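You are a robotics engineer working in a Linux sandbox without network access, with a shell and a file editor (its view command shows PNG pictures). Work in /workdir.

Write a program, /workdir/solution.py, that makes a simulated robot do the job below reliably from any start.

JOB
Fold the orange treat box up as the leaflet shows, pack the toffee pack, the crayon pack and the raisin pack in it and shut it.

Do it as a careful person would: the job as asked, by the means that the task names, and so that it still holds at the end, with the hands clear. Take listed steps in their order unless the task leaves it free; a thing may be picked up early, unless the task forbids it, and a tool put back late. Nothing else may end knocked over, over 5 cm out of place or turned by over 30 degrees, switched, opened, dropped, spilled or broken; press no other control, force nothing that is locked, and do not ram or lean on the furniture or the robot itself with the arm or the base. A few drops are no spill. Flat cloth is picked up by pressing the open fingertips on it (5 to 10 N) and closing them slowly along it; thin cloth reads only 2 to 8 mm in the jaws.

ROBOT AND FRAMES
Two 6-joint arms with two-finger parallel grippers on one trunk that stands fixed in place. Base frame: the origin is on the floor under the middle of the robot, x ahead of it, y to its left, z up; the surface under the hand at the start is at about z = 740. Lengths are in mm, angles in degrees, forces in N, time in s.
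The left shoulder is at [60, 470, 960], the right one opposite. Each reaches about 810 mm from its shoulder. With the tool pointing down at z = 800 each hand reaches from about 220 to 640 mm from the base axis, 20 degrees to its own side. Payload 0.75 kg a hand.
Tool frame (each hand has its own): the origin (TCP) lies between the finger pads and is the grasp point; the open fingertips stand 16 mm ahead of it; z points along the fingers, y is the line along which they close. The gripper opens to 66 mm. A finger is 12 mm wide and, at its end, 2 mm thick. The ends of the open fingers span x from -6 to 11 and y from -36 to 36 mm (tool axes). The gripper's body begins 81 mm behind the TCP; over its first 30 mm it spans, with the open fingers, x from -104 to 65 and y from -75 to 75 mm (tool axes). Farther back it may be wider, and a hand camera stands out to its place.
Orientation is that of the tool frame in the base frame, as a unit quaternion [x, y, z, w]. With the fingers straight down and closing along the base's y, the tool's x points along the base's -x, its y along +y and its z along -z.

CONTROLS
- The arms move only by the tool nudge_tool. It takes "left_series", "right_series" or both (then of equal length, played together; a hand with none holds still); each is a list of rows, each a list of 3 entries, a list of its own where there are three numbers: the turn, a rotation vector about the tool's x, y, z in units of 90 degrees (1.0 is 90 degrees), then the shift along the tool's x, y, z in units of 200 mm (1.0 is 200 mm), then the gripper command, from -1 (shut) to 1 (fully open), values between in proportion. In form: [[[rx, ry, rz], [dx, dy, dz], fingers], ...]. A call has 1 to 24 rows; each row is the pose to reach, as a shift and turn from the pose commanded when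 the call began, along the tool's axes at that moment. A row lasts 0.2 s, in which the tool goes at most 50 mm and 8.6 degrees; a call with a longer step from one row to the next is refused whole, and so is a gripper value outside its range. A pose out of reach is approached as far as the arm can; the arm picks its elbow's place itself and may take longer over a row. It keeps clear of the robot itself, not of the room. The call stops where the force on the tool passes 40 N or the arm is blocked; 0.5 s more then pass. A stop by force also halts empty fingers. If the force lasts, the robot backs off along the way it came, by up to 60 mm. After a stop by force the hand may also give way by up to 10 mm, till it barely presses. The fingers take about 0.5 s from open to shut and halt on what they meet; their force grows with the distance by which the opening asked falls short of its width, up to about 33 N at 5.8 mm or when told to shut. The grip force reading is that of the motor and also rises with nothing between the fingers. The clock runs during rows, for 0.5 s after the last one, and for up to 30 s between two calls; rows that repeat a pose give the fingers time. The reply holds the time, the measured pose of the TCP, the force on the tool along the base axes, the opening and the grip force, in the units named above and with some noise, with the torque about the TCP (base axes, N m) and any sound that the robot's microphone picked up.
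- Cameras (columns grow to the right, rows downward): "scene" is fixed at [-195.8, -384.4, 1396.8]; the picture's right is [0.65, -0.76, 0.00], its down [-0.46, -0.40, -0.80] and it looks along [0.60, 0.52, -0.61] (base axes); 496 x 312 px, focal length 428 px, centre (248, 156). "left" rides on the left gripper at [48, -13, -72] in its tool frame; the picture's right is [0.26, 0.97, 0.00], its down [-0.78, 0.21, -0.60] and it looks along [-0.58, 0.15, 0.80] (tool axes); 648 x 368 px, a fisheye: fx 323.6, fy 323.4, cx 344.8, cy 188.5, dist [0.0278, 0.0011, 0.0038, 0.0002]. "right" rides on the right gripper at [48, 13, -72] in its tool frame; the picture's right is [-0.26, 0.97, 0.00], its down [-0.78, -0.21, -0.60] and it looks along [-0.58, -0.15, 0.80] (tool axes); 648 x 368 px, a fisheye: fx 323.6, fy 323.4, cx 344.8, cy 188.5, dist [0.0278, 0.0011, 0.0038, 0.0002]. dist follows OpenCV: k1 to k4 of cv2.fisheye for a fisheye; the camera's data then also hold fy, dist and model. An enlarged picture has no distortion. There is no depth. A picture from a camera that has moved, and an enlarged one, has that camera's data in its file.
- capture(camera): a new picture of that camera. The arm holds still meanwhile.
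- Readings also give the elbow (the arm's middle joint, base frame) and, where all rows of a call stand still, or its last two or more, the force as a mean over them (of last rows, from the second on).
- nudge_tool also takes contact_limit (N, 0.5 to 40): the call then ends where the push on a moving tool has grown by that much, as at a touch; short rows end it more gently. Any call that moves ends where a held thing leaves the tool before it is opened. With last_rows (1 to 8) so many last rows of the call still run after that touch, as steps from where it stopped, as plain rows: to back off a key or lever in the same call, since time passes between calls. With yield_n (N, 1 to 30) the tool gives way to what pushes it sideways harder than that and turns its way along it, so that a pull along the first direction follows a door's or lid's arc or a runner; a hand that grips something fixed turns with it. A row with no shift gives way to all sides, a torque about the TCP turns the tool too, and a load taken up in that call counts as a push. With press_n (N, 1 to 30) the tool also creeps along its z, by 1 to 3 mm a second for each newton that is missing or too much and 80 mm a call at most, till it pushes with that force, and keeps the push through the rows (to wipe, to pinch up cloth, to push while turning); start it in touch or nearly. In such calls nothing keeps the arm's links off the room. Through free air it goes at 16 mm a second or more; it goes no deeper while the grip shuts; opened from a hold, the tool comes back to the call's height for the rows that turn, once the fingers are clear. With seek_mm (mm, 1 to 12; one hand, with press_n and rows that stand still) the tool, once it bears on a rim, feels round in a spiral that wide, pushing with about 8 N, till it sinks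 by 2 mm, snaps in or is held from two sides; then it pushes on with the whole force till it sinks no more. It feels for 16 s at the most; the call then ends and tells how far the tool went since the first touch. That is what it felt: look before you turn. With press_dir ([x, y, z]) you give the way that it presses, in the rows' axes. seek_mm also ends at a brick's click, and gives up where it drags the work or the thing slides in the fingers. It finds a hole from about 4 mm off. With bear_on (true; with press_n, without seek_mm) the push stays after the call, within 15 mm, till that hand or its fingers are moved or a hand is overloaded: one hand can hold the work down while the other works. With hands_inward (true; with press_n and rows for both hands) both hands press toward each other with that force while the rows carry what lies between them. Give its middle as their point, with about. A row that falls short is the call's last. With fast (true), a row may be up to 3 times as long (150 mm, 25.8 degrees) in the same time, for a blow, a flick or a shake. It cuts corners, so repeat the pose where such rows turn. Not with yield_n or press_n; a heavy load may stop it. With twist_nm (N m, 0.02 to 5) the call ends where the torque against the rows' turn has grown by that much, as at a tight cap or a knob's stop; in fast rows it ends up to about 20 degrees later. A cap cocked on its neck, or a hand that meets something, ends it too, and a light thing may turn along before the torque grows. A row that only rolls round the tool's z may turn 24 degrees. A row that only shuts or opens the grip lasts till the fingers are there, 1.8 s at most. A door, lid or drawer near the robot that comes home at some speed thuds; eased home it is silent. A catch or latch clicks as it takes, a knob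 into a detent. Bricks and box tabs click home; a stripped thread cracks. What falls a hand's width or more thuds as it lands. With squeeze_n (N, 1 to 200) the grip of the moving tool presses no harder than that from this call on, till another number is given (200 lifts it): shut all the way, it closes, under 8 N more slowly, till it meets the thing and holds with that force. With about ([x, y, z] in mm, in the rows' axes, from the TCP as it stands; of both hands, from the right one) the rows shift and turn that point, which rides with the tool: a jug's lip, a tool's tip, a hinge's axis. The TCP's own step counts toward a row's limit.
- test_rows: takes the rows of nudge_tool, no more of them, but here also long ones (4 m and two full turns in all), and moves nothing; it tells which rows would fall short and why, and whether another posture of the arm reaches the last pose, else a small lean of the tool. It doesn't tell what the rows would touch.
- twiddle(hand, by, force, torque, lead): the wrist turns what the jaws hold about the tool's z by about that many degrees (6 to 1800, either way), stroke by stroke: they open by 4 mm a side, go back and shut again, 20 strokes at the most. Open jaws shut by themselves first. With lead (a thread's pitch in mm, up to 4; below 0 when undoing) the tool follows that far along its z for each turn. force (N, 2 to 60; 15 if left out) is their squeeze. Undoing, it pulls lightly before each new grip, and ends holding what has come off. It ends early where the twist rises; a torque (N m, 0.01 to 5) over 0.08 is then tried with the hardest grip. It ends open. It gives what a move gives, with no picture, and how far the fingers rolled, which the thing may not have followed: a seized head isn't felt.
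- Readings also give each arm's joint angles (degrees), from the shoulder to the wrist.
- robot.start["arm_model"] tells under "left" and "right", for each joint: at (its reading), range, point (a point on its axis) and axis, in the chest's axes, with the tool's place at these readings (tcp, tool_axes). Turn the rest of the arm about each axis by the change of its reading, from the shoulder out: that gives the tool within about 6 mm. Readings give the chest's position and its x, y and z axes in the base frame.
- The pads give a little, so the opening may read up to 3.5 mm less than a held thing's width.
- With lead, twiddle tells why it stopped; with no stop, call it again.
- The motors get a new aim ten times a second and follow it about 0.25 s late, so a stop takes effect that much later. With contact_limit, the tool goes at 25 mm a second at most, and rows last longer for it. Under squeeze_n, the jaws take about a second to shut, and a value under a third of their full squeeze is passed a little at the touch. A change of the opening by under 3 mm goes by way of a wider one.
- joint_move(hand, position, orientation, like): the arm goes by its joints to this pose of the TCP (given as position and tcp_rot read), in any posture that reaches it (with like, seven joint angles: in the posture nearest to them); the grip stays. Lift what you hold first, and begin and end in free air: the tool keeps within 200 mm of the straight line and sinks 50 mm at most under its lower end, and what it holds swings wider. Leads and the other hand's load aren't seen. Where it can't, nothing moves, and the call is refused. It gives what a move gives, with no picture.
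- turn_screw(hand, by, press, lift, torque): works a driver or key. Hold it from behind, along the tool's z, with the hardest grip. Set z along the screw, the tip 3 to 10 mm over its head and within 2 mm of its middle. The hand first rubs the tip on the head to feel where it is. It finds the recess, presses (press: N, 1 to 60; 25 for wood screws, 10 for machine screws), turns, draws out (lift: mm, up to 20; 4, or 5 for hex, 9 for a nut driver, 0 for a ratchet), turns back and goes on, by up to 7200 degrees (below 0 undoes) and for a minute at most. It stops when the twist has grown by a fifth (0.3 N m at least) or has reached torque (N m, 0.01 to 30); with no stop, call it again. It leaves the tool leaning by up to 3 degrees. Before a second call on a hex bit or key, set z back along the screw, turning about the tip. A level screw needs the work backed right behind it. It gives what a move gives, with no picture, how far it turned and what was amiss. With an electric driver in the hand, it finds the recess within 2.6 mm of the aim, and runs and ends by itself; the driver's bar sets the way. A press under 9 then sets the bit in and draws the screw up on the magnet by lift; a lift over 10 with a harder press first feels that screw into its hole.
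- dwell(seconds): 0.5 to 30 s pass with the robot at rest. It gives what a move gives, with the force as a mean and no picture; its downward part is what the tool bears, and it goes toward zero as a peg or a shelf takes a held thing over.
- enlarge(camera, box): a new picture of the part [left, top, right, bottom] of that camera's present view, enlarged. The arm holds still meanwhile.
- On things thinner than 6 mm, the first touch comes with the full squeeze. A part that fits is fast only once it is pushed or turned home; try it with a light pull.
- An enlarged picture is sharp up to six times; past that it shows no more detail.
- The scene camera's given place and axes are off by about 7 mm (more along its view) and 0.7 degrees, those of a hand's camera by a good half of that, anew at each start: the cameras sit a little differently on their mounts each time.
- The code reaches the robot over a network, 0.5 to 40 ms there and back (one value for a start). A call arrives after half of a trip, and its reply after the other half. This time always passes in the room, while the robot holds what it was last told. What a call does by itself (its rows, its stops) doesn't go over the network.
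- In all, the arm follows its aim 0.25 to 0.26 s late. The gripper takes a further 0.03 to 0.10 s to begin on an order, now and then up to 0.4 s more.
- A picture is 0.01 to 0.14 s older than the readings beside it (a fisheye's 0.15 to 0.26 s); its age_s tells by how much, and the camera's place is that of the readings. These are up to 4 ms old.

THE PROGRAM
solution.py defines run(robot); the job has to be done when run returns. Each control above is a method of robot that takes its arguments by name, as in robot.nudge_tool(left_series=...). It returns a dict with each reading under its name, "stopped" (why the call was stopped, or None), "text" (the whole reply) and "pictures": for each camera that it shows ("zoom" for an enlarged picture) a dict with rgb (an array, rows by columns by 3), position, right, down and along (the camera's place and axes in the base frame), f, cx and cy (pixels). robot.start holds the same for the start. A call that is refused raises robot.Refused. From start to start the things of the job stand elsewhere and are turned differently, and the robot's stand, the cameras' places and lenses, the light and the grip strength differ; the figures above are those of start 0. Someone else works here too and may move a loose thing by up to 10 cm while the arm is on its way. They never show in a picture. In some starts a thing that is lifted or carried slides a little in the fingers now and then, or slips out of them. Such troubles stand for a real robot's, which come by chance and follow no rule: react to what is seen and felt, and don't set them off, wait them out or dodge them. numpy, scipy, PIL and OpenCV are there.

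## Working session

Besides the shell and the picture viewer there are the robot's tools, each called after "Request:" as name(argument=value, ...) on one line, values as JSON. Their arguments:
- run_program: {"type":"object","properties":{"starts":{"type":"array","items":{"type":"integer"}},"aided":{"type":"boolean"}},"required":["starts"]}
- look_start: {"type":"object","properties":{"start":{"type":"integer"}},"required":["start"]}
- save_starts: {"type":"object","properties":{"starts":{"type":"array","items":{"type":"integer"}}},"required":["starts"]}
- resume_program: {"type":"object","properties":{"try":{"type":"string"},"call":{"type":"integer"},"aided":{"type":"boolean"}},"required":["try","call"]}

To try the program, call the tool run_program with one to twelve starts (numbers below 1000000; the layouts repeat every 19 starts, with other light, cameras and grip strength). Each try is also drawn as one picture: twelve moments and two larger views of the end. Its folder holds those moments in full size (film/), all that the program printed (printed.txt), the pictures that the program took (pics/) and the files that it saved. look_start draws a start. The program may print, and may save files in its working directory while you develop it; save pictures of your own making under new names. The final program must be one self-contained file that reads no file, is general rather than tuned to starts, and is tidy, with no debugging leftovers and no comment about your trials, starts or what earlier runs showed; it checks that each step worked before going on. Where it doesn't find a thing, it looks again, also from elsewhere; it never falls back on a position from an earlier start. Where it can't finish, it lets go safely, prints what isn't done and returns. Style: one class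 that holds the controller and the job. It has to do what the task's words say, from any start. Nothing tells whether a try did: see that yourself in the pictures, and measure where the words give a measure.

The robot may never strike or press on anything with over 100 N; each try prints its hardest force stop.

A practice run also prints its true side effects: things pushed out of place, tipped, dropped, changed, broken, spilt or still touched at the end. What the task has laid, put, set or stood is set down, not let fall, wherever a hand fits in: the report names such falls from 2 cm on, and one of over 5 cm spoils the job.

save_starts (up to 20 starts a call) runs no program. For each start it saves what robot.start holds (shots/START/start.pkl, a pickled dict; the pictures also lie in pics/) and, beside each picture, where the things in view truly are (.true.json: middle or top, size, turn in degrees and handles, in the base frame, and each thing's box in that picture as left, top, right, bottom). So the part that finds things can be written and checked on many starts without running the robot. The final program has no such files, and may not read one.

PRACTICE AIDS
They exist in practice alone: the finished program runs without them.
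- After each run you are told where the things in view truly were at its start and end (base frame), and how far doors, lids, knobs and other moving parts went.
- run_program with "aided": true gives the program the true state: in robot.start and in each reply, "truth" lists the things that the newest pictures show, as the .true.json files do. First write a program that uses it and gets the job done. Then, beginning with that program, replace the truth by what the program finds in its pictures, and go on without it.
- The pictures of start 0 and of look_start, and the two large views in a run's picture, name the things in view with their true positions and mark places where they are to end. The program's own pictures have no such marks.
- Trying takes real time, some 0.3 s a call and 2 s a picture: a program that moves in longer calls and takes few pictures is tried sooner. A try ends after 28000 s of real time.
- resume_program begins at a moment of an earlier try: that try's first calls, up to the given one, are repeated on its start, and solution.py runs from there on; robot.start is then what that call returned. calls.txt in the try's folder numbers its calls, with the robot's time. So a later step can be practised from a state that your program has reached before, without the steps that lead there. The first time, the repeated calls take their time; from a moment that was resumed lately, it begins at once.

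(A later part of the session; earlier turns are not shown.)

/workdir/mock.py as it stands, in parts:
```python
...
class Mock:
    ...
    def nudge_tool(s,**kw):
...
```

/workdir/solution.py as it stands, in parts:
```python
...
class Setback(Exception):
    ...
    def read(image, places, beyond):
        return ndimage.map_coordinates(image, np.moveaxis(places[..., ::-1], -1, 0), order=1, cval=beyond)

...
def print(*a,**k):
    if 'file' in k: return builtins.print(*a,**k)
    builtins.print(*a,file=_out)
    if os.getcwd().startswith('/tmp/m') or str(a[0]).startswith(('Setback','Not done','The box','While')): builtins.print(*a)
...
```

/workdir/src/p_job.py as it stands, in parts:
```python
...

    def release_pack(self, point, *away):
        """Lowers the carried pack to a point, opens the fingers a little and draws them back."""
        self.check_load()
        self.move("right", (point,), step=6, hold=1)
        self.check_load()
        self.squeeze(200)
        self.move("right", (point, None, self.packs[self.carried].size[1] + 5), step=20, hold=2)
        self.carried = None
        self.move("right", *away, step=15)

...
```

```bash
cd /workdir && sed -n 95,186p src/a_head.py; for s in runs/092_*; do echo $s; W=75 ./lg $(basename $s) 'release_pack' | grep -v ' -[12][0-9][0-9] ' | awk '{printf "%s | ", $0; if (NR%3==0) print ""}' | sed -E 's/release_pack //g; s/ [a-zA-Z]+=[0-9]*//g; s/ F\[[^]]*\]//g' | cut -c1-210; done
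```

```text
        axes.append(frame @ axis)
        step = rot(axis * angle)
        shift = shift + frame @ (point - step @ point)
        frame = frame @ step
    return frame @ arm.tcp + shift, frame @ arm.frame, np.array(points), np.array(axes)


def inverse(arm, place, frame, q):
    """Joint angles near q for a pose of the TCP, or None."""
    q = q.copy()
    for _ in range(40):
        p, r, points, axes = forward(arm, q)
        miss = np.r_[place - p, rotvec(frame @ r.T)]
        if np.abs(miss[:3]).max() < 0.01 and np.abs(miss[3:]).max() < 1e-4:
            return q
        step = np.linalg.lstsq(np.vstack([np.cross(axes, p - points).T, axes.T]), miss, rcond=None)[0]
        q += step * min(1.0, 0.3 / np.abs(step).max())
    return None


def camera_pose(arm, q, mount):
    """Place and axes of a hand's camera at true joint angles q, with its mount off by (mm, degrees)."""
    place, frame = forward(arm, q)[:2]
    return place + frame @ (arm.lens + mount[:3]), frame @ rot(np.radians(mount[3:])) @ arm.lens_axes


def deflection(arm, q, force):
    """How far the joints must be commanded beyond q for the fingertips to push with a force."""
    place, frame, points, axes = forward(arm, q + arm.offset)
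    return np.cross(axes, place + frame @ TIP - points) @ force / 1000 / JOINT_STIFFNESS


def hand_blocks(width):
    """The hand with its fingers at an opening, as blocks in tool axes."""
    slices = [(-5, 11, 0, 7, 4, 16), (-11, 14, 1, 13, -12, 4), (-18, 18, 2, 19, -28, -12), (-27, 28, 4, 27, -73, -28)]
    fingers = [[[x0, min(ys), z0], [x1, max(ys), z1]] for x0, x1, y0, y1, z0, z1 in slices for side in (-1, 1)
               for ys in [(side * (width / 2 + y0), side * (width / 2 + y1))]]
    return np.r_[HAND_BLOCKS, fingers]


def block_points(blocks, spacing=14.0):
    """Points along the edges of blocks."""
    points = []
    for low, high in blocks:
        grid = np.stack(np.meshgrid(*(np.linspace(a, b, 2 + int((b - a) / spacing)) for a, b in zip(low, high))), -1)
        points.append(grid[((grid == low) | (grid == high)).sum(-1) >= 2])
    return np.concatenate(points)


@lru_cache(maxsize=None)
def hand_hull(width):
    blocks = hand_blocks(width)
    return blocks, block_points(blocks)


def gap_to_blocks(points, blocks):
    beyond = np.maximum(blocks[:, 0] - points[:, None], points[:, None] - blocks[:, 1])
    return (np.linalg.norm(beyond.clip(0), axis=-1) + beyond.max(-1).clip(None, 0)).min()


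def arm_shape(arm, q, width):
    """The hand's pose and blocks and points on them and on the forearm, in truth and as the joints read."""
    blocks, points = hand_hull(int(round(width)))
    true, read = (SimpleNamespace(place=place, frame=frame, blocks=blocks, points=points @ frame.T + place,
                                  forearm=np.linspace(joints[4], joints[2], 16))
                  for place, frame, joints, _ in (forward(arm, q + arm.offset), forward(arm, q)))
    true.read = read
    return true


def gap_to_hand(shape, points):
    return gap_to_blocks((points - shape.place) @ shape.frame, shape.blocks)


def arm_gap(one, other):
    """The least distance between two hands and forearms, which the robot itself judges by its readings."""
    return min(min(gap_to_hand(a, b.points), gap_to_hand(a.read, b.read.points[::2]),
                   gap_to_hand(a.read, b.read.forearm) - 60) for a, b in ((one, other), (other, one)))


def room_left(shape, edge, far=600.0):
    """How far a hand keeps from the robot's platform, the things along the table's far and left sides, and the
    cabinet beyond its right edge."""
    def outside(points):
        x, y, z = points.T
        corners = ((x - 160, z - 830), (440 - y, z - 885), (0.9 * (far - x) + 0.4 * (z - TABLE),),
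                   (438 - x, y - edge + 20, z - 880), (530 - x, y - edge + 45, z - 980))
        ball = np.linalg.norm(np.clip((570 - x, 295 - y, z - 776), 0, None), axis=0).min() - 37
        return min(ball, *(np.max(beyond, 0).min() for beyond in corners))
    platform = (shape.read.points[:, ::2] - (170, 840)).max(1).min()
    return min(outside(shape.points), outside(shape.forearm) - 35, platform)

runs/092_start114
68 R[-56 -307 6] e[-1 0 -1] w29 box[6 2 1] 0  | 69 R[-57 -306 7] e[-2 0 -0] w35 box[6 2 1] 0  | 70 R[-59 -307 45] e[-4 -0 -8] w35 box[6 2 1] 0  | 
359 R[1 -4 9] e[-2 -4 -1] w29 box[7 6 1] 1 | 360 R[2 -4 7 ] e[-1 -4 -4] w35 box[7 6 1] 1 | 361 R[-22 -4 105] e[-2 -4 -9] w35 box[7 6 1] 1  | 
380 R[4 40 16 ] e[0 0 -0] w35 box[6 6 1] 1 lo | 381 R[2 41 17] e[-2 2 0] w41 box[7 6 1] 0 | 382 R[-24 20 112] e[-4 1 -2] w41 box[4 3 1] -2 | 
401 R[2 -41 24] e[-1 3 7] w32 box[9 9 1] 1 r | 402 R[4 -41 19] e[0 3 3] w38 box[10 11 1] 2 r | 403 R[-24 -23 105] e[-4 -0 -9] w38 box[5 7 1] 2 | 
runs/092_start115
52 R[151 -339 19] e[5 -1 10] w29 box[-6 0 1] -0  | 53 R[152 -339 19] e[6 -2 10] w35 box[-6 0 1] -0  | 54 R[149 -340 60] e[3 -2 6] w35 box[-6 0 1] -0  | 
328 R[5 -1 18] e[1 -1 7] w29 box[-6 3 2] 0 | 329 R[5 -0 17] e[1 -0 6] w35 box[-6 3 2] 0 | 330 R[-23 -1 112] e[-3 -1 -2] w35 box[-6 3 2] 0 | 
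349 R[6 42 23] e[2 -1 7] w35 box[-6 1 2] 0 lt | 350 R[5 43 22] e[1 -1 6] w41 box[-6 1 2] 0 lt | 351 R[-22 22 119] e[-2 0 4] w41 box[-6 1 2] 0 | 
370 R[5 -44 23] e[1 0 6] w32 box[-6 1 1] 0 rt | 371 R[4 -43 20] e[0 1 4] w38 box[-5 4 1] 0 rt | 372 R[-20 -23 114] e[-0 -0 -0] w38 box[-5 4 1] 0 | 
runs/092_start119
322 R[2 -1 11 ] e[-1 -1 -0] w29 box[-3 2 1] -1 | 323 R[3 -1 10] e[-0 -1 -1] w35 box[-3 2 1] -1  | 324 R[-19 -0 113] e[0 -0 -1] w35 box[-3 2 1] -1 | 
343 R[3 45 16] e[-0 1 -0] w35 box[-4 1 1] -1  | 344 R[3 42 14] e[-0 -0 -2] w41 box[-7 7 1] -4  | 345 R[-20 21 113 ] e[-0 -0 -2 ] w41 box[-7 7 1] -4  | 
364 R[8 -37 34] e[4 7 17] w33 box[1 4 1] -0  | 365 R[8 -38 28] e[4 6 12] w38 box[1 3 1] -0 | 366 R[-19 -19 121] e[0 3 6] w38 box[0 0 1] -0  | 
runs/092_start120
51 R[-95 -317 9] e[0 1 0] w35 box[-1 2 1] 0  | 52 R[-94 -317 10] e[1 0 1] w41 box[-1 2 1] 0  | 53 R[-95 -317 55] e[0 1 1] w41 box[-1 2 1] 0  | 
68 R[-9 -335 7] e[-1 1 -1] w29 box[-1 2 1] 0  | 69 R[-8 -336 8] e[-0 -0 -0] w35 box[-1 2 1] 0  | 70 R[-10 -336 50] e[-2 0 -3] w35 box[-1 2 1] 0  | 
345 R[7 -2 9] e[3 -2 -2] w29 box[-2 4 1] 1 | 346 R[6 -3 6] e[2 -3 -4] w35 box[-2 4 1] 1 | 347 R[-17 -2 104] e[2 -2 -10] w35 box[-2 4 1] 1 | 
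364 R[5 39 16] e[1 -1 0] w35 box[-0 4 1] 1 lo | 365 R[6 39 13] e[2 -1 -3] w41 box[1 2 1] -0 | 366 R[-19 19 111] e[0 -0 -3] w41 box[-1 -0 1] 1 | 
385 R[4 -41 24] e[0 3 8 ] w33 box[1 7 1] 1 r | 386 R[5 -44 17] e[1 1 1] w38 box[1 8 1] 3 | 387 R[-21 -23 107] e[-1 -0 -7] w38 box[-2 5 1] 5 | 
runs/092_start123
52 R[14 -323 9] e[-1 -1 0] w35 box[-3 -1 1] 1  | 53 R[17 -322 9] e[1 -0 0] w41 box[-3 -1 1] 1  | 54 R[14 -322 54] e[-1 0 0] w41 box[-3 -1 1] 1  | 
357 R[0 0 13 ] e[-3 0 1 ] w35 box[-3 4 1] 1 | 358 R[1 1 8] e[-2 1 -3] w41 box[-3 4 1] 1 | 359 R[-22 2 109] e[-2 2 -5] w41 box[-3 4 1] 1 l | 
393 R[1 44 17] e[-2 2 1] w29 box[-2 3 1] 1 lo | 394 R[2 44 14] e[-1 1 -0] w35 box[-1 3 1] -0  | 395 R[-24 22 113] e[-4 1 -1] w35 box[-3 1 1] -0 | 
414 R[3 -39 27] e[-1 5 11] w32 box[2 7 1] 1  | 415 R[3 -39 23] e[-0 5 6] w38 box[3 9 1] 2 | 416 R[-22 -21 112] e[-2 1 -2] w38 box[-1 7 1] 3 | 
runs/092_start124
51 R[-8 -349 8] e[0 0 0] w29 box[2 -2 1] 0  | 52 R[-7 -349 8] e[1 0 0] w35 box[2 -2 1] 0  | 53 R[-9 -348 53] e[-1 2 0] w35 box[2 -2 1] 0  | 
341 R[6 3 12] e[2 3 1] w29 box[1 -0 1] -0 | 342 R[5 3 11] e[1 3 -0 ] w35 box[1 -0 1] -0 | 343 R[-20 2 113] e[-0 2 -1] w35 box[1 -0 1] -0  | 
362 R[6 -36 19 ] e[2 3 2] w35 box[3 0 1] 1 r | 363 R[5 -38 18] e[1 1 1] w41 box[3 8 1] 1 | 364 R[-21 -20 116] e[-1 -0 1] w41 box[3 8 1] 1 r | 
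383 R[9 48 19] e[5 3 3] w35 box[2 -0 1] -0 lt | 384 R[4 49 18] e[0 4 1] w39 box[1 9 1] -1 | 385 R[-22 26 117] e[-2 4 2] w39 box[1 9 1] -1 l | 
runs/092_start125
52 R[18 -334 10] e[0 0 1] w33 box[-5 1 1] 1  | 53 R[17 -335 9] e[0 -0 0] w39 box[-5 1 1] 1  | 54 R[18 -333 55 ] e[0 1 1 ] w39 box[-5 1 1] 1  | 
69 R[98 -329 5 ] e[-3 -0 -3] w29 box[-5 1 1] 1  | 70 R[101 -334 9 ] e[-0 -4 0] w35 box[-5 1 1] 1  | 71 R[101 -330 54] e[-0 -1 0] w35 box[-5 1 1] 1  | 
351 R[4 -0 10] e[0 -0 -1] w29 box[-5 2 2] 0 | 352 R[5 1 10] e[1 1 -0] w35 box[-5 2 2] 0  | 353 R[-21 -1 113 ] e[-1 -1 -2 ] w35 box[-5 2 2] 0  | 
372 R[10 -45 19] e[6 -1 2] w35 box[-4 1 2] 0  | 373 R[11 -44 19] e[7 -0 3] w41 box[-4 0 2] 1 r | 374 R[-11 -25 118] e[8 -3 3] w41 box[-4 0 2] 1 | 
393 R[8 42 18] e[4 -2 2 ] w32 box[-2 -3 1] -1 | 394 R[9 42 18] e[5 -2 2] w39 box[-3 2 1] -4 l | 395 R[-17 20 113] e[3 -1 -1] w38 box[-4 1 1] -4 | 
runs/092_start127
340 R[3 -1 11] e[-0 -1 0] w29 box[-2 -2 1] -0  | 341 R[1 -0 11] e[-2 -0 0 ] w35 box[-2 -2 1] -0 | 342 R[-24 -0 109] e[-4 -0 -5] w35 box[-2 -2 1] -0 | 
361 R[2 -46 17] e[-1 -2 0] w35 box[2 1 1] -1  | 362 R[3 -45 14] e[-0 -1 -2 ] w41 box[2 -1 1] 0 | 363 R[-21 -23 110] e[-1 -1 -4] w41 box[1 -3 1] 0 | 
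382 R[5 46 22] e[1 1 5] w32 box[1 1 1] -2 | 383 R[6 46 19] e[2 1 3] w38 box[1 1 1] -3 | 384 R[-20 21 111] e[-0 -0 -3] w38 box[-0 -1 1] -2 l | 
runs/092_start128
340 R[3 2 14] e[-0 2 3] w29 box[1 4 1] -1 | 341 R[4 0 9] e[0 0 -2] w35 box[1 4 1] -1 ri | 342 R[-21 -1 107] e[-1 -1 -7] w35 box[0 2 1] -1 | 
361 R[5 44 18] e[1 1 1] w35 box[1 4 1] -0 | 362 R[4 44 16 ] e[0 0 -0] w41 box[1 4 1] -0 | 363 R[-19 22 114] e[0 0 -0] w41 box[-0 1 1] -0 | 
382 R[4 -41 26] e[0 3 9] w35 box[3 7 1] 0 rt | 383 R[5 -43 20] e[1 1 4] w39 box[4 6 1] 1 | 384 R[-19 -22 110] e[0 0 -4] w39 box[3 4 1] 1  | 
runs/092_start129
340 R[5 -1 11] e[1 -1 0] w29 box[-3 2 1] -1 | 341 R[6 -0 9 ] e[2 -0 -2] w35 box[-3 2 1] -1 F | 342 R[-18 -4 108 ] e[1 -4 -7 ] w35 box[-3 2 1] -1 | 
380 R[2 41 15] e[-1 0 -0] w35 box[-4 -1 1] -0 | 381 R[4 40 15] e[-0 -0 -1] w41 box[-4 -2 1] -0 | 382 R[-20 21 114] e[-0 1 -0] w41 box[-4 -2 1] -0 lt | 
401 R[5 -40 27] e[1 4 11] w32 box[2 3 1] -2  | 402 R[3 -44 15] e[-0 0 -0] w38 box[-0 1 1] 2 ro | 403 R[-20 -22 111] e[-0 0 -3] w38 box[-1 -1 1] 2 | 
runs/092_start131
52 R[-22 -342 9] e[0 -0 1 ] w29 box[0 -0 1] 0  | 53 R[-22 -342 9] e[0 0 1 ] w35 box[0 -0 1] 0  | 54 R[-22 -342 52] e[0 0 -0] w35 box[0 -0 1] 0  | 
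320 R[3 -1 12] e[-0 -1 1 ] w29 box[1 3 2] 0 | 321 R[3 -2 8] e[-0 -2 -3] w35 box[1 3 2] 0 | 322 R[-22 -0 110] e[-2 -0 -4] w35 box[1 3 2] 0  | 
339 R[3 42 16] e[-0 -0 -0] w35 box[-0 1 2] 0  | 340 R[3 43 14] e[-0 0 -2] w41 box[-0 1 2] -2  | 341 R[-20 21 112] e[-0 -0 -2] w41 box[-1 0 2] -2 l | 
356 R[6 -39 27] e[2 5 11] w35 box[4 7 2] 0 rt | 357 R[7 -38 27] e[3 6 11] w39 box[4 3 2] 1 | 358 R[-22 -22 108 ] e[-2 0 -7 ] w39 box[-3 -3 2] 2 r | 
runs/092_start132
347 R[1 -0 13] e[-2 -0 1] w35 box[-2 2 1] 0 | 348 R[2 -4 8] e[-1 -4 -3] w41 box[-2 2 1] 0 | 349 R[-21 -6 101] e[-1 -6 -13] w41 box[-2 2 1] 0 | 
385 R[4 38 17] e[-0 0 1] w29 box[-4 0 1] 0 lo | 386 R[4 39 17] e[0 1 1] w35 box[-4 -6 1] 0 lo | 387 R[-19 20 116] e[0 1 1] w35 box[-4 -6 1] 0 | 
406 R[8 -37 27] e[4 7 11] w34 box[3 7 1] 1  | 407 R[6 -42 13] e[2 2 -2] w38 box[3 6 1] 4 | 408 R[-21 -24 100] e[-1 -2 -14] w38 box[-3 3 1] 5 rt | 
```

```bash
cd /workdir && grep -E '^ *(34[2-5])\b' runs/092_start119/calls.txt | cut -c1-900; cat ex/res2.py; cat b; sed -n 1,200p dev.py
```

```text
342 654.1 s nudge_tool
343 656.7 s nudge_tool
344 657.8 s nudge_tool
345 660.1 s nudge_tool
TRIES=2
LAST='fold_sides'
_steps=BoxPacker.steps
def _upto(s):
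    a=_steps(s); return a[:[f.__name__ for _,f in a].index(LAST)+1]
BoxPacker.steps=_upto
def run(robot):
    resume(robot,auto(robot))
#!/bin/bash
cd /workdir; if [ -z "$1" ]; then cat src/*.py > solution.py; else cat src/[a-y]*.py dev.py $1 > solution.py; fi; python3 -m py_compile solution.py


import pickle, os, copy, sys, time, builtins
_out=open('out.txt','w',buffering=1)
def print(*a,**k):
    if 'file' in k: return builtins.print(*a,**k)
    builtins.print(*a,file=_out)
    if os.getcwd().startswith('/tmp/m') or str(a[0]).startswith(('Setback','Not done','The box','While')): builtins.print(*a)
np.set_printoptions(precision=1, suppress=True, linewidth=220)
TN={'front wall':'front','back wall':'back','lid':'lid','tuck flap':'tuck'}
for _s in HANDS: TN.update({_s+' '+a:_s+' '+b for a,b in (('front ear',)*2,('back ear',)*2,('outer wall','outer'),('wall top','top'),('inner wall','inner'),('lid wing','wing'))})
short=lambda n:''.join(w[0] for w in n.split()) if ' ' in n else n[0].upper()
class Spy:
    def __init__(s, robot): s.r=robot; s.wall={}; s.t0=time.time(); s.n=0; s.start=robot.start; s.Refused=robot.Refused; s.truth=[]; s.T={}; s.note(robot.start)
    def note(s,r):
        if r.get('truth'):
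            s.truth=r['truth']
            for t in r['truth']: s.T[t['name']]=t
    def __getattr__(s,k):
        f=getattr(s.r,k)
        def g(**kw):
            s.n+=1; t0=time.time(); r=f(**kw); s.note(r); s.wall[k]=s.wall.get(k,0)+time.time()-t0
            odd=[l for l in r['text'].split('\n') if l and not l.startswith(('t:','left_','right_','chest','taken','left joints allow','right joints allow','truth'))]
            odd=[l for l in odd if not l.startswith('stops so far')]
            if odd and k!='enlarge': print('   !',s.n,' | '.join(odd)[:200])
            return r
        return g
class Dev(BoxPacker):
    """Logs everything; with a state file, goes on from a marked step."""
    def __init__(s, robot, state=None):
        spy=Spy(robot); s.mock=type(robot).__name__=='Mock'; s.log=open('log.txt','w',buffering=1)
        if state:
            d=pickle.load(open(state,'rb')); spy.n=d.pop('n'); s.__dict__.update(d); s.robot=spy
            if s.mock: robot.sync(s)
        else: super().__init__(spy)
        if s.mock: robot.dev=s
    def mark(s,name):
        d={k:v for k,v in s.__dict__.items() if k not in('robot','mock','log')}; d['n']=s.robot.n; d['view']=None
        d['reply']={k:v for k,v in s.reply.items() if k!='pictures'}
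        pickle.dump(d,open(name+'.pkl','wb')); print('MARK',name,'call',s.robot.n,'t',s.reply['t'],'wall %.0f'%(time.time()-s.robot.t0),{k[:3]:round(v) for k,v in s.robot.wall.items()},time.strftime('%H:%M:%S'))
    def attempt(s,what,step):
        s.mark(step.__name__); return super().attempt(what,step)
    def truth_angles(s):
        return {TN[t['name'][17:]]:t['now'] for t in s.robot.truth if t['name'][17:] in TN}
    def take_reply(s,r):
        super().take_reply(r)
    def follow(s,paths,**k):
        f=sys._getframe(1); names=[]
        while f and len(names)<2:
            n=f.f_code.co_name
            if n not in('go','move','push','approach','follow'): names.append('%s:%d'%(n,f.f_lineno) if not names else n)
            f=f.f_back
        s.where='<'.join(names)
        try: super().follow(paths,**k)
        finally:
            o='%d t%.0f %s'%(s.robot.n,s.reply['t'],s.where)
            for h in paths:
                p=s.tip(h); o+=' %s%s e%s F%s w%.1f'%(h[0].upper(),p,p-s.to_box(s.pose(h,True)[0]),np.round(s.reply[h+'_wrist_force']).astype(int),s.reply[h+'_grip_width'])
            b=[t for t in s.robot.truth if t['name']=='orange treat box']
            if b and not s.mock: b=b[0]; o+=' box%s %.0f t%s'%(s.to_box(b['centre']).round(),b['yaw']+90-s.box_pose()[2],b['tilt'])
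            if not s.mock: o+=' '+' '.join('%s=%.0f'%(short(n),a) for n,a in s.truth_angles().items() if abs(a)>2.5)
            print(re.sub(r'\s+',' ',o).replace('[ ','['),file=s.log)
    def snap(s,hand):
        v=super().snap(hand); s.n_pic=s.robot.n
        if not s.mock: pickle.dump(dict(hand=hand,place=v.place,axes=v.axes,q=s.arms[hand].read,truth=s.robot.truth,pose=s.box_pose(),angles=dict(s.angles)),open('v%03d.pkl'%s.robot.n,'wb'))
        return v
    def fit_box(s,views,loose):
        t0=time.time(); f=super().fit_box(views,loose); t0=time.time()-t0; sd=np.sqrt(np.diag(f.doubt)); T=s.truth_angles() if not s.mock else {}
        o='  look %d g%d %.2f at%s z%.0f'%(s.robot.n,f.good,f.share,f.values[:3],f.values[3]-TABLE)+(' %.0fs'%t0 if t0>2 else '')
        b=[t for t in s.robot.truth if t['name']=='orange treat box']
        if b and not s.mock: o+=' err%s'%(f.values[:3]-[*b[0]['centre'][:2],b[0]['yaw']+90])
        for n,a,d in zip(HINGES,f.values[4:],sd[4:]):
            if (n in loose and len(loose)<9) or abs(a-s.angles[n])>6 or abs(a-T.get(n,a))>(6,13)['ear' in n]: o+=' %s=%.0f~%.0f'%(short(n),a,d)+('(%.0f)'%T[n] if n in T else '')
        print(re.sub(r'(?<=\S) +',' ',o).replace('[ ','['))
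        if not s.mock: pickle.dump(dict(values=f.values,loose=loose),open('f%03d.pkl'%s.robot.n,'wb'))
        return f
_edge=table_edge
def table_edge(view):
    e=_edge(view); print('  edge',e); return e
_cal,_pack=calibrate_arms,locate_pack
def calibrate_arms(arms,sightings,mounts,blank):
    r=_cal(arms,sightings,mounts,blank); print('  cal',r[0],'miss',r[2],'good',[f.good for _,_,f in sightings])
    for h in HANDS: print('   ',h,r[1][h],'fingers',mounts[h].values[:3],mounts[h].good)
    return r
def locate_pack(view,name,floor=TABLE):
    f=_pack(view,name,floor)
    if f: print('  pack',name,f.values,'g%d %.2f h%d'%(f.good,f.share,f.size[2]))
    return f
def resume(robot,state,first=None):
    c=Dev(robot,state); first=first or os.path.basename(state)[:-4]; all_steps=c.steps()
    k=[st.__name__ for _,st in all_steps].index(first); Dev.steps=lambda s:all_steps[k:]; c.do_job()
def auto(robot):
    import glob
    for f in sorted(glob.glob('/workdir/runs/*/[a-z]*.pkl'),reverse=True):
        if re.search(r'/[vf]\d+\.pkl',f) or int(f.split('/')[3][:3])<83: continue
        r=pickle.load(open(f,'rb'))['reply']
        if abs(r['t']-robot.start['t'])<2.5 and np.abs(np.r_[r['left_position'],r['right_position']]-np.r_[robot.start['left_position'],robot.start['right_position']]).max()<2.5: print('from',f); return f
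    raise SystemExit('no mark')
```

```bash
cd /workdir && cat > /tmp/x1.py <<'EOF'
def show(tag,r):
    T={t['name']:t for t in r.get('truth',[])}
    o=[ (n[:6],[round(v,1) for v in T[n]['centre']],T[n].get('yaw')) for n in T if n=='orange treat box' or 'pack' in n]
    print(tag,r['t'],r['right_position'],r['right_grip_width'],r['right_gripper_force'],o)
def run(robot):
    show('start',robot.start)
    row=lambda w:[[0,0,0],[0,0,0],2*w/66-1]
    show('open',robot.nudge_tool(right_series=[row(41)]*3,squeeze_n=200))
EOF
cp /tmp/x1.py solution.py
```

```text
(no output)
```

Request:
resume_program(try="092_start119", call=343, aided=true)

```text
start 119: the program ran to its end; ended at 658 s after 1 calls; force stops 0; side effects: none; picture: runs/093_start119/film.png
truly, at the start (base frame, mm): orange treat box middle [399.0, 89.0, 741.0], turned -88.0 degrees; toffee pack middle [337.0, -168.0, 749.0], turned -99.0 degrees; orange treat box inside top [403.0, 89.0, 743.0], turned -88.0 degrees; crayon pack middle [540.0, -110.0, 748.0], turned -93.0 degrees; raisin pack middle [519.0, -186.0, 749.0], turned -90.0 degrees; orange treat box front wall middle [323.0, 86.0, 741.0], turned to 0.0 degrees (shut 90.0, open 0.0); orange treat box left front ear middle [321.0, 188.0, 741.0], turned to -0.0 degrees (shut 90.0, open 0.0); mug middle [647.0, -380.0, 927.0], turned -160.0 degrees; orange treat box left outer wall middle [395.0, 197.0, 741.0], turned to -0.0 degrees (shut 90.0, open 0.0); orange treat box left wall top middle [394.0, 224.0, 741.0], turned to -0.0 degrees (shut 90.0, open 0.0); orange treat box left inner wall middle [393.0, 251.0, 741.0], turned to 0.0 degrees (shut 90.0, open 0.0); orange treat box right front ear middle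 [328.0, -16.0, 741.0], turned to -0.0 degrees (shut 90.0, open 0.0); orange treat box right inner wall middle [405.0, -74.0, 741.0], turned to 0.0 degrees (shut 90.0, open 0.0); orange treat box back wall middle [475.0, 91.0, 741.0], turned to -0.0 degrees (shut 90.0, open 0.0); orange treat box left back ear middle [470.0, 193.0, 741.0], turned to 0.0 degrees (shut 90.0, open 0.0); orange treat box right outer wall middle [403.0, -19.0, 741.0], turned to -0.0 degrees (shut 90.0, open 0.0)
truly, at the end (base frame, mm): orange treat box middle [356.0, 64.0, 741.0], turned -92.0 degrees; toffee pack middle [361.0, 104.0, 752.0], turned -93.0 degrees; orange treat box inside top [360.0, 64.0, 743.0], turned -92.0 degrees; crayon pack middle [361.0, 48.0, 751.0], turned -87.0 degrees; raisin pack middle [519.0, -186.0, 749.0], turned -90.0 degrees; orange treat box left inner wall middle [358.0, 140.0, 767.0], turned to 90.7 degrees (shut 90.0, open 0.0); orange treat box left outer wall middle [359.0, 147.0, 766.0], turned to 89.4 degrees (shut 90.0, open 0.0); orange treat box left wall top middle [359.0, 144.0, 791.0], turned to 88.5 degrees (shut 90.0, open 0.0); orange treat box left back ear middle [390.0, 143.0, 766.0], turned to 89.4 degrees (shut 90.0, open 0.0); orange treat box left front ear middle [328.0, 145.0, 766.0], turned to 89.4 degrees (shut 90.0, open 0.0); orange treat box back wall middle [409.0, 62.0, 766.0], turned to 85.9 degrees (shut 90.0, open 0.0); orange treat box front wall middle [303.0, 66.0, 766.0], turned to 86.0 degrees (shut 90.0, open 0.0); orange treat box lid middle [414.0, 62.0, 840.0], turned to 0.5 degrees (shut 90.0, open 0.0); orange treat box left lid wing middle [417.0, 151.0, 841.0], turned to 0.1 degrees (shut 90.0, open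 0.0); orange treat box right inner wall middle [353.0, -13.0, 767.0], turned to 94.1 degrees (shut 90.0, open 0.0); orange treat box right wall top middle [353.0, -16.0, 791.0], turned to 85.1 degrees (shut 90.0, open 0.0)
truly, parts that move: orange treat box front wall turns from 90 (shut) to 0 (open) degrees: 0 at the start, 0 to 146.4 on the way, 86 at the end; orange treat box left front ear turns from 90 (shut) to 0 (open) degrees: -0 at the start, -36.4 to 157.1 on the way, 89.4 at the end; orange treat box left outer wall turns from 90 (shut) to 0 (open) degrees: -0 at the start, -0.1 to 90.3 on the way, 89.4 at the end; orange treat box left wall top turns from 90 (shut) to 0 (open) degrees: -0 at the start, -0.7 to 97.3 on the way, 88.5 at the end; orange treat box left inner wall turns from 90 (shut) to 0 (open) degrees: 0 at the start, 0 to 109.7 on the way, 90.7 at the end; orange treat box right front ear turns from 90 (shut) to 0 (open) degrees: -0 at the start, -27.8 to 159.3 on the way, 89.4 at the end; orange treat box right inner wall turns from 90 (shut) to 0 (open) degrees: 0 at the start, 0 to 109.8 on the way, 94.1 at the end; orange treat box back wall turns from 90 (shut) to 0 (open) degrees: -0 at the start, -0 to 86.8 on the way, 85.9 at the end
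start 656.7 [359.9, 96.6, 768.8] 35.4 12.8 [('orange', [358.0, 58.0, 741.0], -89.0), ('toffee', [361.0, 103.0, 756.0], -89.0), ('crayon', [360.0, 56.0, 751.0], -88.0), ('raisin', [519.0, -186.0, 749.0], -90.0)]
open 658.0 [360.9, 98.1, 769.8] 41.3 0.1 [('orange', [356.0, 64.0, 741.0], -92.0), ('toffee', [361.0, 104.0, 752.0], -93.0), ('crayon', [361.0, 48.0, 751.0], -87.0), ('raisin', [519.0, -186.0, 749.0], -90.0)]
```

```bash
cd /workdir && sed -i 's/\[row(41)\]\*3/[row(41)]/' /tmp/x1.py && cp /tmp/x1.py solution.py
```

```text
(no output)
```

Request:
resume_program(try="092_start119", call=343, aided=true)

```text
start 119: the program ran to its end; ended at 658 s after 1 calls; force stops 0; side effects: none; picture: runs/094_start119/film.png
truly, at the start (base frame, mm): orange treat box middle [399.0, 89.0, 741.0], turned -88.0 degrees; toffee pack middle [337.0, -168.0, 749.0], turned -99.0 degrees; orange treat box inside top [403.0, 89.0, 743.0], turned -88.0 degrees; crayon pack middle [540.0, -110.0, 748.0], turned -93.0 degrees; raisin pack middle [519.0, -186.0, 749.0], turned -90.0 degrees; orange treat box front wall middle [323.0, 86.0, 741.0], turned to 0.0 degrees (shut 90.0, open 0.0); orange treat box left front ear middle [321.0, 188.0, 741.0], turned to -0.0 degrees (shut 90.0, open 0.0); mug middle [647.0, -380.0, 927.0], turned -160.0 degrees; orange treat box left outer wall middle [395.0, 197.0, 741.0], turned to -0.0 degrees (shut 90.0, open 0.0); orange treat box left wall top middle [394.0, 224.0, 741.0], turned to -0.0 degrees (shut 90.0, open 0.0); orange treat box left inner wall middle [393.0, 251.0, 741.0], turned to 0.0 degrees (shut 90.0, open 0.0); orange treat box right front ear middle [328.0, -16.0, 741.0], turned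 to -0.0 degrees (shut 90.0, open 0.0); orange treat box right inner wall middle [405.0, -74.0, 741.0], turned to 0.0 degrees (shut 90.0, open 0.0); orange treat box back wall middle [475.0, 91.0, 741.0], turned to -0.0 degrees (shut 90.0, open 0.0); orange treat box left back ear middle [470.0, 193.0, 741.0], turned to 0.0 degrees (shut 90.0, open 0.0); orange treat box right outer wall middle [403.0, -19.0, 741.0], turned to -0.0 degrees (shut 90.0, open 0.0)
truly, at the end (base frame, mm): orange treat box middle [356.0, 64.0, 741.0], turned -92.0 degrees; toffee pack middle [361.0, 104.0, 752.0], turned -93.0 degrees; orange treat box inside top [360.0, 64.0, 743.0], turned -92.0 degrees; crayon pack middle [361.0, 48.0, 751.0], turned -87.0 degrees; raisin pack middle [519.0, -186.0, 749.0], turned -90.0 degrees; orange treat box left inner wall middle [358.0, 140.0, 767.0], turned to 90.7 degrees (shut 90.0, open 0.0); orange treat box left outer wall middle [359.0, 147.0, 766.0], turned to 89.4 degrees (shut 90.0, open 0.0); orange treat box left wall top middle [359.0, 144.0, 791.0], turned to 88.5 degrees (shut 90.0, open 0.0); orange treat box left front ear middle [328.0, 145.0, 766.0], turned to 89.4 degrees (shut 90.0, open 0.0); orange treat box back wall middle [409.0, 62.0, 766.0], turned to 85.9 degrees (shut 90.0, open 0.0); orange treat box front wall middle [303.0, 66.0, 766.0], turned to 86.0 degrees (shut 90.0, open 0.0); orange treat box lid middle [414.0, 62.0, 840.0], turned to 0.5 degrees (shut 90.0, open 0.0); orange treat box left lid wing middle [417.0, 151.0, 841.0], turned to 0.1 degrees (shut 90.0, open 0.0); orange treat box right inner wall middle [353.0, -13.0, 767.0], turned to 94.1 degrees (shut 90.0, open 0.0); orange treat box right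 wall top middle [353.0, -16.0, 791.0], turned to 85.1 degrees (shut 90.0, open 0.0); orange treat box right outer wall middle [353.0, -20.0, 766.0], turned to 89.4 degrees (shut 90.0, open 0.0)
truly, parts that move: orange treat box front wall turns from 90 (shut) to 0 (open) degrees: 0 at the start, 0 to 86 on the way, 86 at the end; orange treat box left front ear turns from 90 (shut) to 0 (open) degrees: -0 at the start, -0 to 89.4 on the way, 89.4 at the end; orange treat box left outer wall turns from 90 (shut) to 0 (open) degrees: -0 at the start, -0 to 89.4 on the way, 89.4 at the end; orange treat box left wall top turns from 90 (shut) to 0 (open) degrees: -0 at the start, -0 to 88.5 on the way, 88.5 at the end; orange treat box left inner wall turns from 90 (shut) to 0 (open) degrees: 0 at the start, 0 to 90.7 on the way, 90.7 at the end; orange treat box right front ear turns from 90 (shut) to 0 (open) degrees: -0 at the start, -0 to -0 on the way, -0 at the end; orange treat box right inner wall turns from 90 (shut) to 0 (open) degrees: 0 at the start, 0 to 94.1 on the way, 94.1 at the end; orange treat box back wall turns from 90 (shut) to 0 (open) degrees: -0 at the start, -0 to 85.9 on the way, 85.9 at the end
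start 656.7 [359.9, 96.6, 768.8] 35.4 12.8 [('orange', [358.0, 58.0, 741.0], -89.0), ('toffee', [361.0, 103.0, 756.0], -89.0), ('crayon', [360.0, 56.0, 751.0], -88.0), ('raisin', [519.0, -186.0, 749.0], -90.0)]
open 657.6 [360.9, 98.2, 769.9] 41.3 0.2 [('orange', [356.0, 64.0, 741.0], -92.0), ('toffee', [361.0, 104.0, 752.0], -93.0), ('crayon', [361.0, 48.0, 751.0], -87.0), ('raisin', [519.0, -186.0, 749.0], -90.0)]
```

```bash
cd /workdir && python3 - <<'EOF'
s=open('/tmp/x1.py').read()
s=s[:s.index("    show('open'")]+"""    show('a',robot.nudge_tool(right_series=[row(33)]))
    show('b',robot.nudge_tool(right_series=[row(39)]))
    show('c',robot.nudge_tool(right_series=[row(43)]))
    show('d',robot.nudge_tool(right_series=[row(47)]))
    show('e',robot.nudge_tool(right_series=[row(48)]))
"""
open('solution.py','w').write(s)
EOF
```

```text
(no output)
```

Request:
resume_program(try="092_start119", call=343, aided=true)

```text
start 119: the program ran to its end; ended at 661 s after 5 calls; force stops 0; side effects: box crayons does not stay where it was left; picture: runs/095_start119/film.png
truly, at the start (base frame, mm): orange treat box middle [399.0, 89.0, 741.0], turned -88.0 degrees; toffee pack middle [337.0, -168.0, 749.0], turned -99.0 degrees; orange treat box inside top [403.0, 89.0, 743.0], turned -88.0 degrees; crayon pack middle [540.0, -110.0, 748.0], turned -93.0 degrees; raisin pack middle [519.0, -186.0, 749.0], turned -90.0 degrees; orange treat box front wall middle [323.0, 86.0, 741.0], turned to 0.0 degrees (shut 90.0, open 0.0); orange treat box left front ear middle [321.0, 188.0, 741.0], turned to -0.0 degrees (shut 90.0, open 0.0); mug middle [647.0, -380.0, 927.0], turned -160.0 degrees; orange treat box left outer wall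 middle [395.0, 197.0, 741.0], turned to -0.0 degrees (shut 90.0, open 0.0); orange treat box left wall top middle [394.0, 224.0, 741.0], turned to -0.0 degrees (shut 90.0, open 0.0); orange treat box left inner wall middle [393.0, 251.0, 741.0], turned to 0.0 degrees (shut 90.0, open 0.0); orange treat box right front ear middle [328.0, -16.0, 741.0], turned to -0.0 degrees (shut 90.0, open 0.0); orange treat box right inner wall middle [405.0, -74.0, 741.0], turned to 0.0 degrees (shut 90.0, open 0.0); orange treat box back wall middle [475.0, 91.0, 741.0], turned to -0.0 degrees (shut 90.0, open 0.0); orange treat box left back ear middle [470.0, 193.0, 741.0], turned to 0.0 degrees (shut 90.0, open 0.0); orange treat box right outer wall middle [403.0, -19.0, 741.0], turned to -0.0 degrees (shut 90.0, open 0.0)
truly, at the end (base frame, mm): orange treat box middle [356.0, 64.0, 741.0], turned -92.0 degrees; toffee pack middle [363.0, 105.0, 752.0], turned -90.0 degrees; orange treat box inside top [360.0, 64.0, 743.0], turned -92.0 degrees; crayon pack middle [361.0, 50.0, 751.0], turned -87.0 degrees; raisin pack middle [519.0, -186.0, 749.0], turned -90.0 degrees; orange treat box left inner wall middle [358.0, 140.0, 767.0], turned to 90.7 degrees (shut 90.0, open 0.0); orange treat box left outer wall middle [359.0, 148.0, 766.0], turned to 89.4 degrees (shut 90.0, open 0.0); orange treat box left wall top middle [359.0, 144.0, 791.0], turned to 88.5 degrees (shut 90.0, open 0.0); orange treat box left front ear middle [328.0, 145.0, 766.0], turned to 89.4 degrees (shut 90.0, open 0.0); orange treat box back wall middle [409.0, 62.0, 766.0], turned to 85.9 degrees (shut 90.0, open 0.0); orange treat box front wall middle [303.0, 66.0, 766.0], turned to 86.0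 degrees (shut 90.0, open 0.0); orange treat box lid middle [414.0, 62.0, 840.0], turned to 0.5 degrees (shut 90.0, open 0.0); orange treat box left lid wing middle [417.0, 152.0, 841.0], turned to 0.1 degrees (shut 90.0, open 0.0); orange treat box right inner wall middle [354.0, -12.0, 767.0], turned to 94.1 degrees (shut 90.0, open 0.0); orange treat box right wall top middle [354.0, -16.0, 791.0], turned to 85.1 degrees (shut 90.0, open 0.0); orange treat box right outer wall middle [354.0, -20.0, 766.0], turned to 89.4 degrees (shut 90.0, open 0.0)
truly, parts that move: orange treat box front wall turns from 90 (shut) to 0 (open) degrees: 0 at the start, 0 to 86 on the way, 86 at the end; orange treat box left front ear turns from 90 (shut) to 0 (open) degrees: -0 at the start, -0 to 89.4 on the way, 89.4 at the end; orange treat box left outer wall turns from 90 (shut) to 0 (open) degrees: -0 at the start, -0 to 89.4 on the way, 89.4 at the end; orange treat box left wall top turns from 90 (shut) to 0 (open) degrees: -0 at the start, -0 to 88.5 on the way, 88.5 at the end; orange treat box left inner wall turns from 90 (shut) to 0 (open) degrees: 0 at the start, 0 to 90.7 on the way, 90.7 at the end; orange treat box right front ear turns from 90 (shut) to 0 (open) degrees: -0 at the start, -0 to -0 on the way, -0 at the end; orange treat box right inner wall turns from 90 (shut) to 0 (open) degrees: 0 at the start, 0 to 94.1 on the way, 94.1 at the end; orange treat box back wall turns from 90 (shut) to 0 (open) degrees: -0 at the start, -0 to 85.9 on the way, 85.9 at the end
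start 656.7 [359.9, 96.6, 768.8] 35.4 12.8 [('orange', [358.0, 58.0, 741.0], -89.0), ('toffee', [361.0, 103.0, 756.0], -89.0), ('crayon', [360.0, 56.0, 751.0], -88.0), ('raisin', [519.0, -186.0, 749.0], -90.0)]
a 657.4 [360.1, 96.8, 768.8] 35.4 11.8 [('orange', [358.0, 58.0, 741.0], -89.0), ('toffee', [361.0, 103.0, 756.0], -89.0), ('crayon', [360.0, 56.0, 751.0], -88.0), ('raisin', [519.0, -186.0, 749.0], -90.0)]
b 658.6 [360.8, 98.4, 769.7] 39.4 0.0 [('orange', [356.0, 64.0, 741.0], -92.0), ('toffee', [363.0, 105.0, 752.0], -90.0), ('crayon', [361.0, 50.0, 751.0], -87.0), ('raisin', [519.0, -186.0, 749.0], -90.0)]
c 659.3 [360.8, 98.3, 769.5] 43.4 0.1 [('orange', [356.0, 64.0, 741.0], -92.0), ('toffee', [363.0, 105.0, 752.0], -90.0), ('crayon', [361.0, 50.0, 751.0], -87.0), ('raisin', [519.0, -186.0, 749.0], -90.0)]
d 660.0 [361.3, 98.1, 769.6] 47.4 0.1 [('orange', [356.0, 64.0, 741.0], -92.0), ('toffee', [363.0, 105.0, 752.0], -90.0), ('crayon', [361.0, 50.0, 751.0], -87.0), ('raisin', [519.0, -186.0, 749.0], -90.0)]
e 660.7 [361.3, 98.0, 769.4] 47.4 0.0 [('orange', [356.0, 64.0, 741.0], -92.0), ('toffee', [363.0, 105.0, 752.0], -90.0), ('crayon', [361.0, 50.0, 751.0], -87.0), ('raisin', [519.0, -186.0, 749.0], -90.0)]
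```

```bash
cd /workdir && python3 - <<'EOF'
s=open('/tmp/x1.py').read()
s=s[:s.index("    show('open'")]+"""    r=robot.nudge_tool(right_series=[row(43)],squeeze_n=200); show('a',r); print(r['text'][:60], [l for l in r['text'].split('\\n') if not l.startswith(('t:','left','right','chest','truth'))])
"""
open('solution.py','w').write(s)
EOF
```

```text
(no output)
```

Request:
resume_program(try="092_start119", call=343, aided=true)

```text
start 119: the program ran to its end; ended at 658 s after 1 calls; force stops 0; side effects: none; picture: runs/096_start119/film.png
truly, at the start (base frame, mm): orange treat box middle [399.0, 89.0, 741.0], turned -88.0 degrees; toffee pack middle [337.0, -168.0, 749.0], turned -99.0 degrees; orange treat box inside top [403.0, 89.0, 743.0], turned -88.0 degrees; crayon pack middle [540.0, -110.0, 748.0], turned -93.0 degrees; raisin pack middle [519.0, -186.0, 749.0], turned -90.0 degrees; orange treat box front wall middle [323.0, 86.0, 741.0], turned to 0.0 degrees (shut 90.0, open 0.0); orange treat box left front ear middle [321.0, 188.0, 741.0], turned to -0.0 degrees (shut 90.0, open 0.0); mug middle [647.0, -380.0, 927.0], turned -160.0 degrees; orange treat box left outer wall middle [395.0, 197.0, 741.0], turned to -0.0 degrees (shut 90.0, open 0.0); orange treat box left wall top middle [394.0, 224.0, 741.0], turned to -0.0 degrees (shut 90.0, open 0.0); orange treat box left inner wall middle [393.0, 251.0, 741.0], turned to 0.0 degrees (shut 90.0, open 0.0); orange treat box right front ear middle [328.0, -16.0, 741.0], turned to -0.0 degrees (shut 90.0, open 0.0); orange treat box right inner wall middle [405.0, -74.0, 741.0], turned to 0.0 degrees (shut 90.0, open 0.0); orange treat box back wall middle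 [475.0, 91.0, 741.0], turned to -0.0 degrees (shut 90.0, open 0.0); orange treat box left back ear middle [470.0, 193.0, 741.0], turned to 0.0 degrees (shut 90.0, open 0.0); orange treat box right outer wall middle [403.0, -19.0, 741.0], turned to -0.0 degrees (shut 90.0, open 0.0)
truly, at the end (base frame, mm): orange treat box middle [356.0, 65.0, 741.0], turned -92.0 degrees; toffee pack middle [361.0, 106.0, 752.0], turned -92.0 degrees; orange treat box inside top [360.0, 64.0, 743.0], turned -92.0 degrees; crayon pack middle [361.0, 49.0, 751.0], turned -87.0 degrees; raisin pack middle [519.0, -186.0, 749.0], turned -90.0 degrees; orange treat box left inner wall middle [358.0, 141.0, 767.0], turned to 90.7 degrees (shut 90.0, open 0.0); orange treat box left outer wall middle [359.0, 148.0, 766.0], turned to 89.4 degrees (shut 90.0, open 0.0); orange treat box left wall top middle [359.0, 145.0, 791.0], turned to 88.5 degrees (shut 90.0, open 0.0); orange treat box left front ear middle [328.0, 146.0, 766.0], turned to 89.4 degrees (shut 90.0, open 0.0); orange treat box back wall middle [409.0, 63.0, 766.0], turned to 85.9 degrees (shut 90.0, open 0.0); orange treat box front wall middle [303.0, 66.0, 766.0], turned to 86.0 degrees (shut 90.0, open 0.0); orange treat box lid middle [414.0, 62.0, 840.0], turned to 0.5 degrees (shut 90.0, open 0.0); orange treat box left lid wing middle [417.0, 152.0, 841.0], turned to 0.1 degrees (shut 90.0, open 0.0); orange treat box right inner wall middle [353.0, -12.0, 767.0], turned to 94.1 degrees (shut 90.0, open 0.0); orange treat box right wall top middle [353.0, -16.0, 791.0], turned to 85.1 degrees (shut 90.0, open 0.0); orange treat box right outer wall middle [353.0, -19.0, 766.0], turned to 89.4 degrees (shut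 90.0, open 0.0)
truly, parts that move: orange treat box front wall turns from 90 (shut) to 0 (open) degrees: 0 at the start, 0 to 86 on the way, 86 at the end; orange treat box left front ear turns from 90 (shut) to 0 (open) degrees: -0 at the start, -0 to 89.4 on the way, 89.4 at the end; orange treat box left outer wall turns from 90 (shut) to 0 (open) degrees: -0 at the start, -0 to 89.4 on the way, 89.4 at the end; orange treat box left wall top turns from 90 (shut) to 0 (open) degrees: -0 at the start, -0 to 88.5 on the way, 88.5 at the end; orange treat box left inner wall turns from 90 (shut) to 0 (open) degrees: 0 at the start, 0 to 90.7 on the way, 90.7 at the end; orange treat box right front ear turns from 90 (shut) to 0 (open) degrees: -0 at the start, -0 to -0 on the way, -0 at the end; orange treat box right inner wall turns from 90 (shut) to 0 (open) degrees: 0 at the start, 0 to 94.1 on the way, 94.1 at the end; orange treat box back wall turns from 90 (shut) to 0 (open) degrees: -0 at the start, -0 to 85.9 on the way, 85.9 at the end
start 656.7 [359.9, 96.6, 768.8] 35.4 12.8 [('orange', [358.0, 58.0, 741.0], -89.0), ('toffee', [361.0, 103.0, 756.0], -89.0), ('crayon', [360.0, 56.0, 751.0], -88.0), ('raisin', [519.0, -186.0, 749.0], -90.0)]
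a 657.6 [360.8, 98.2, 769.9] 43.4 0.1 [('orange', [356.0, 65.0, 741.0], -92.0), ('toffee', [361.0, 106.0, 752.0], -92.0), ('crayon', [361.0, 49.0, 751.0], -87.0), ('raisin', [519.0, -186.0, 749.0], -90.0)]
t: 657.6
left_position: [353.8, 230.4, 944.1]
left_tcp_rot:  []
```

```bash
cd /workdir && python3 - <<'EOF'
s=open('/tmp/x1.py').read()
s=s[:s.index("    show('open'")]+"""    show('a',robot.nudge_tool(right_series=[row(w) for w in (33,34,35,36,37,38,39,40,41)],squeeze_n=200))
    show('b',robot.nudge_tool(right_series=[row(w) for w in (42,43,44,45)]))
    show('c',robot.nudge_tool(right_series=[row(w) for w in (46,47,48,49)]))
    show('d',robot.nudge_tool(right_series=[row(w) for w in (50,51,52,53)]))
    show('e',robot.nudge_tool(right_series=[row(w) for w in (54,55,56,57)]))
"""
open('solution.py','w').write(s)
EOF
```

```text
(no output)
```

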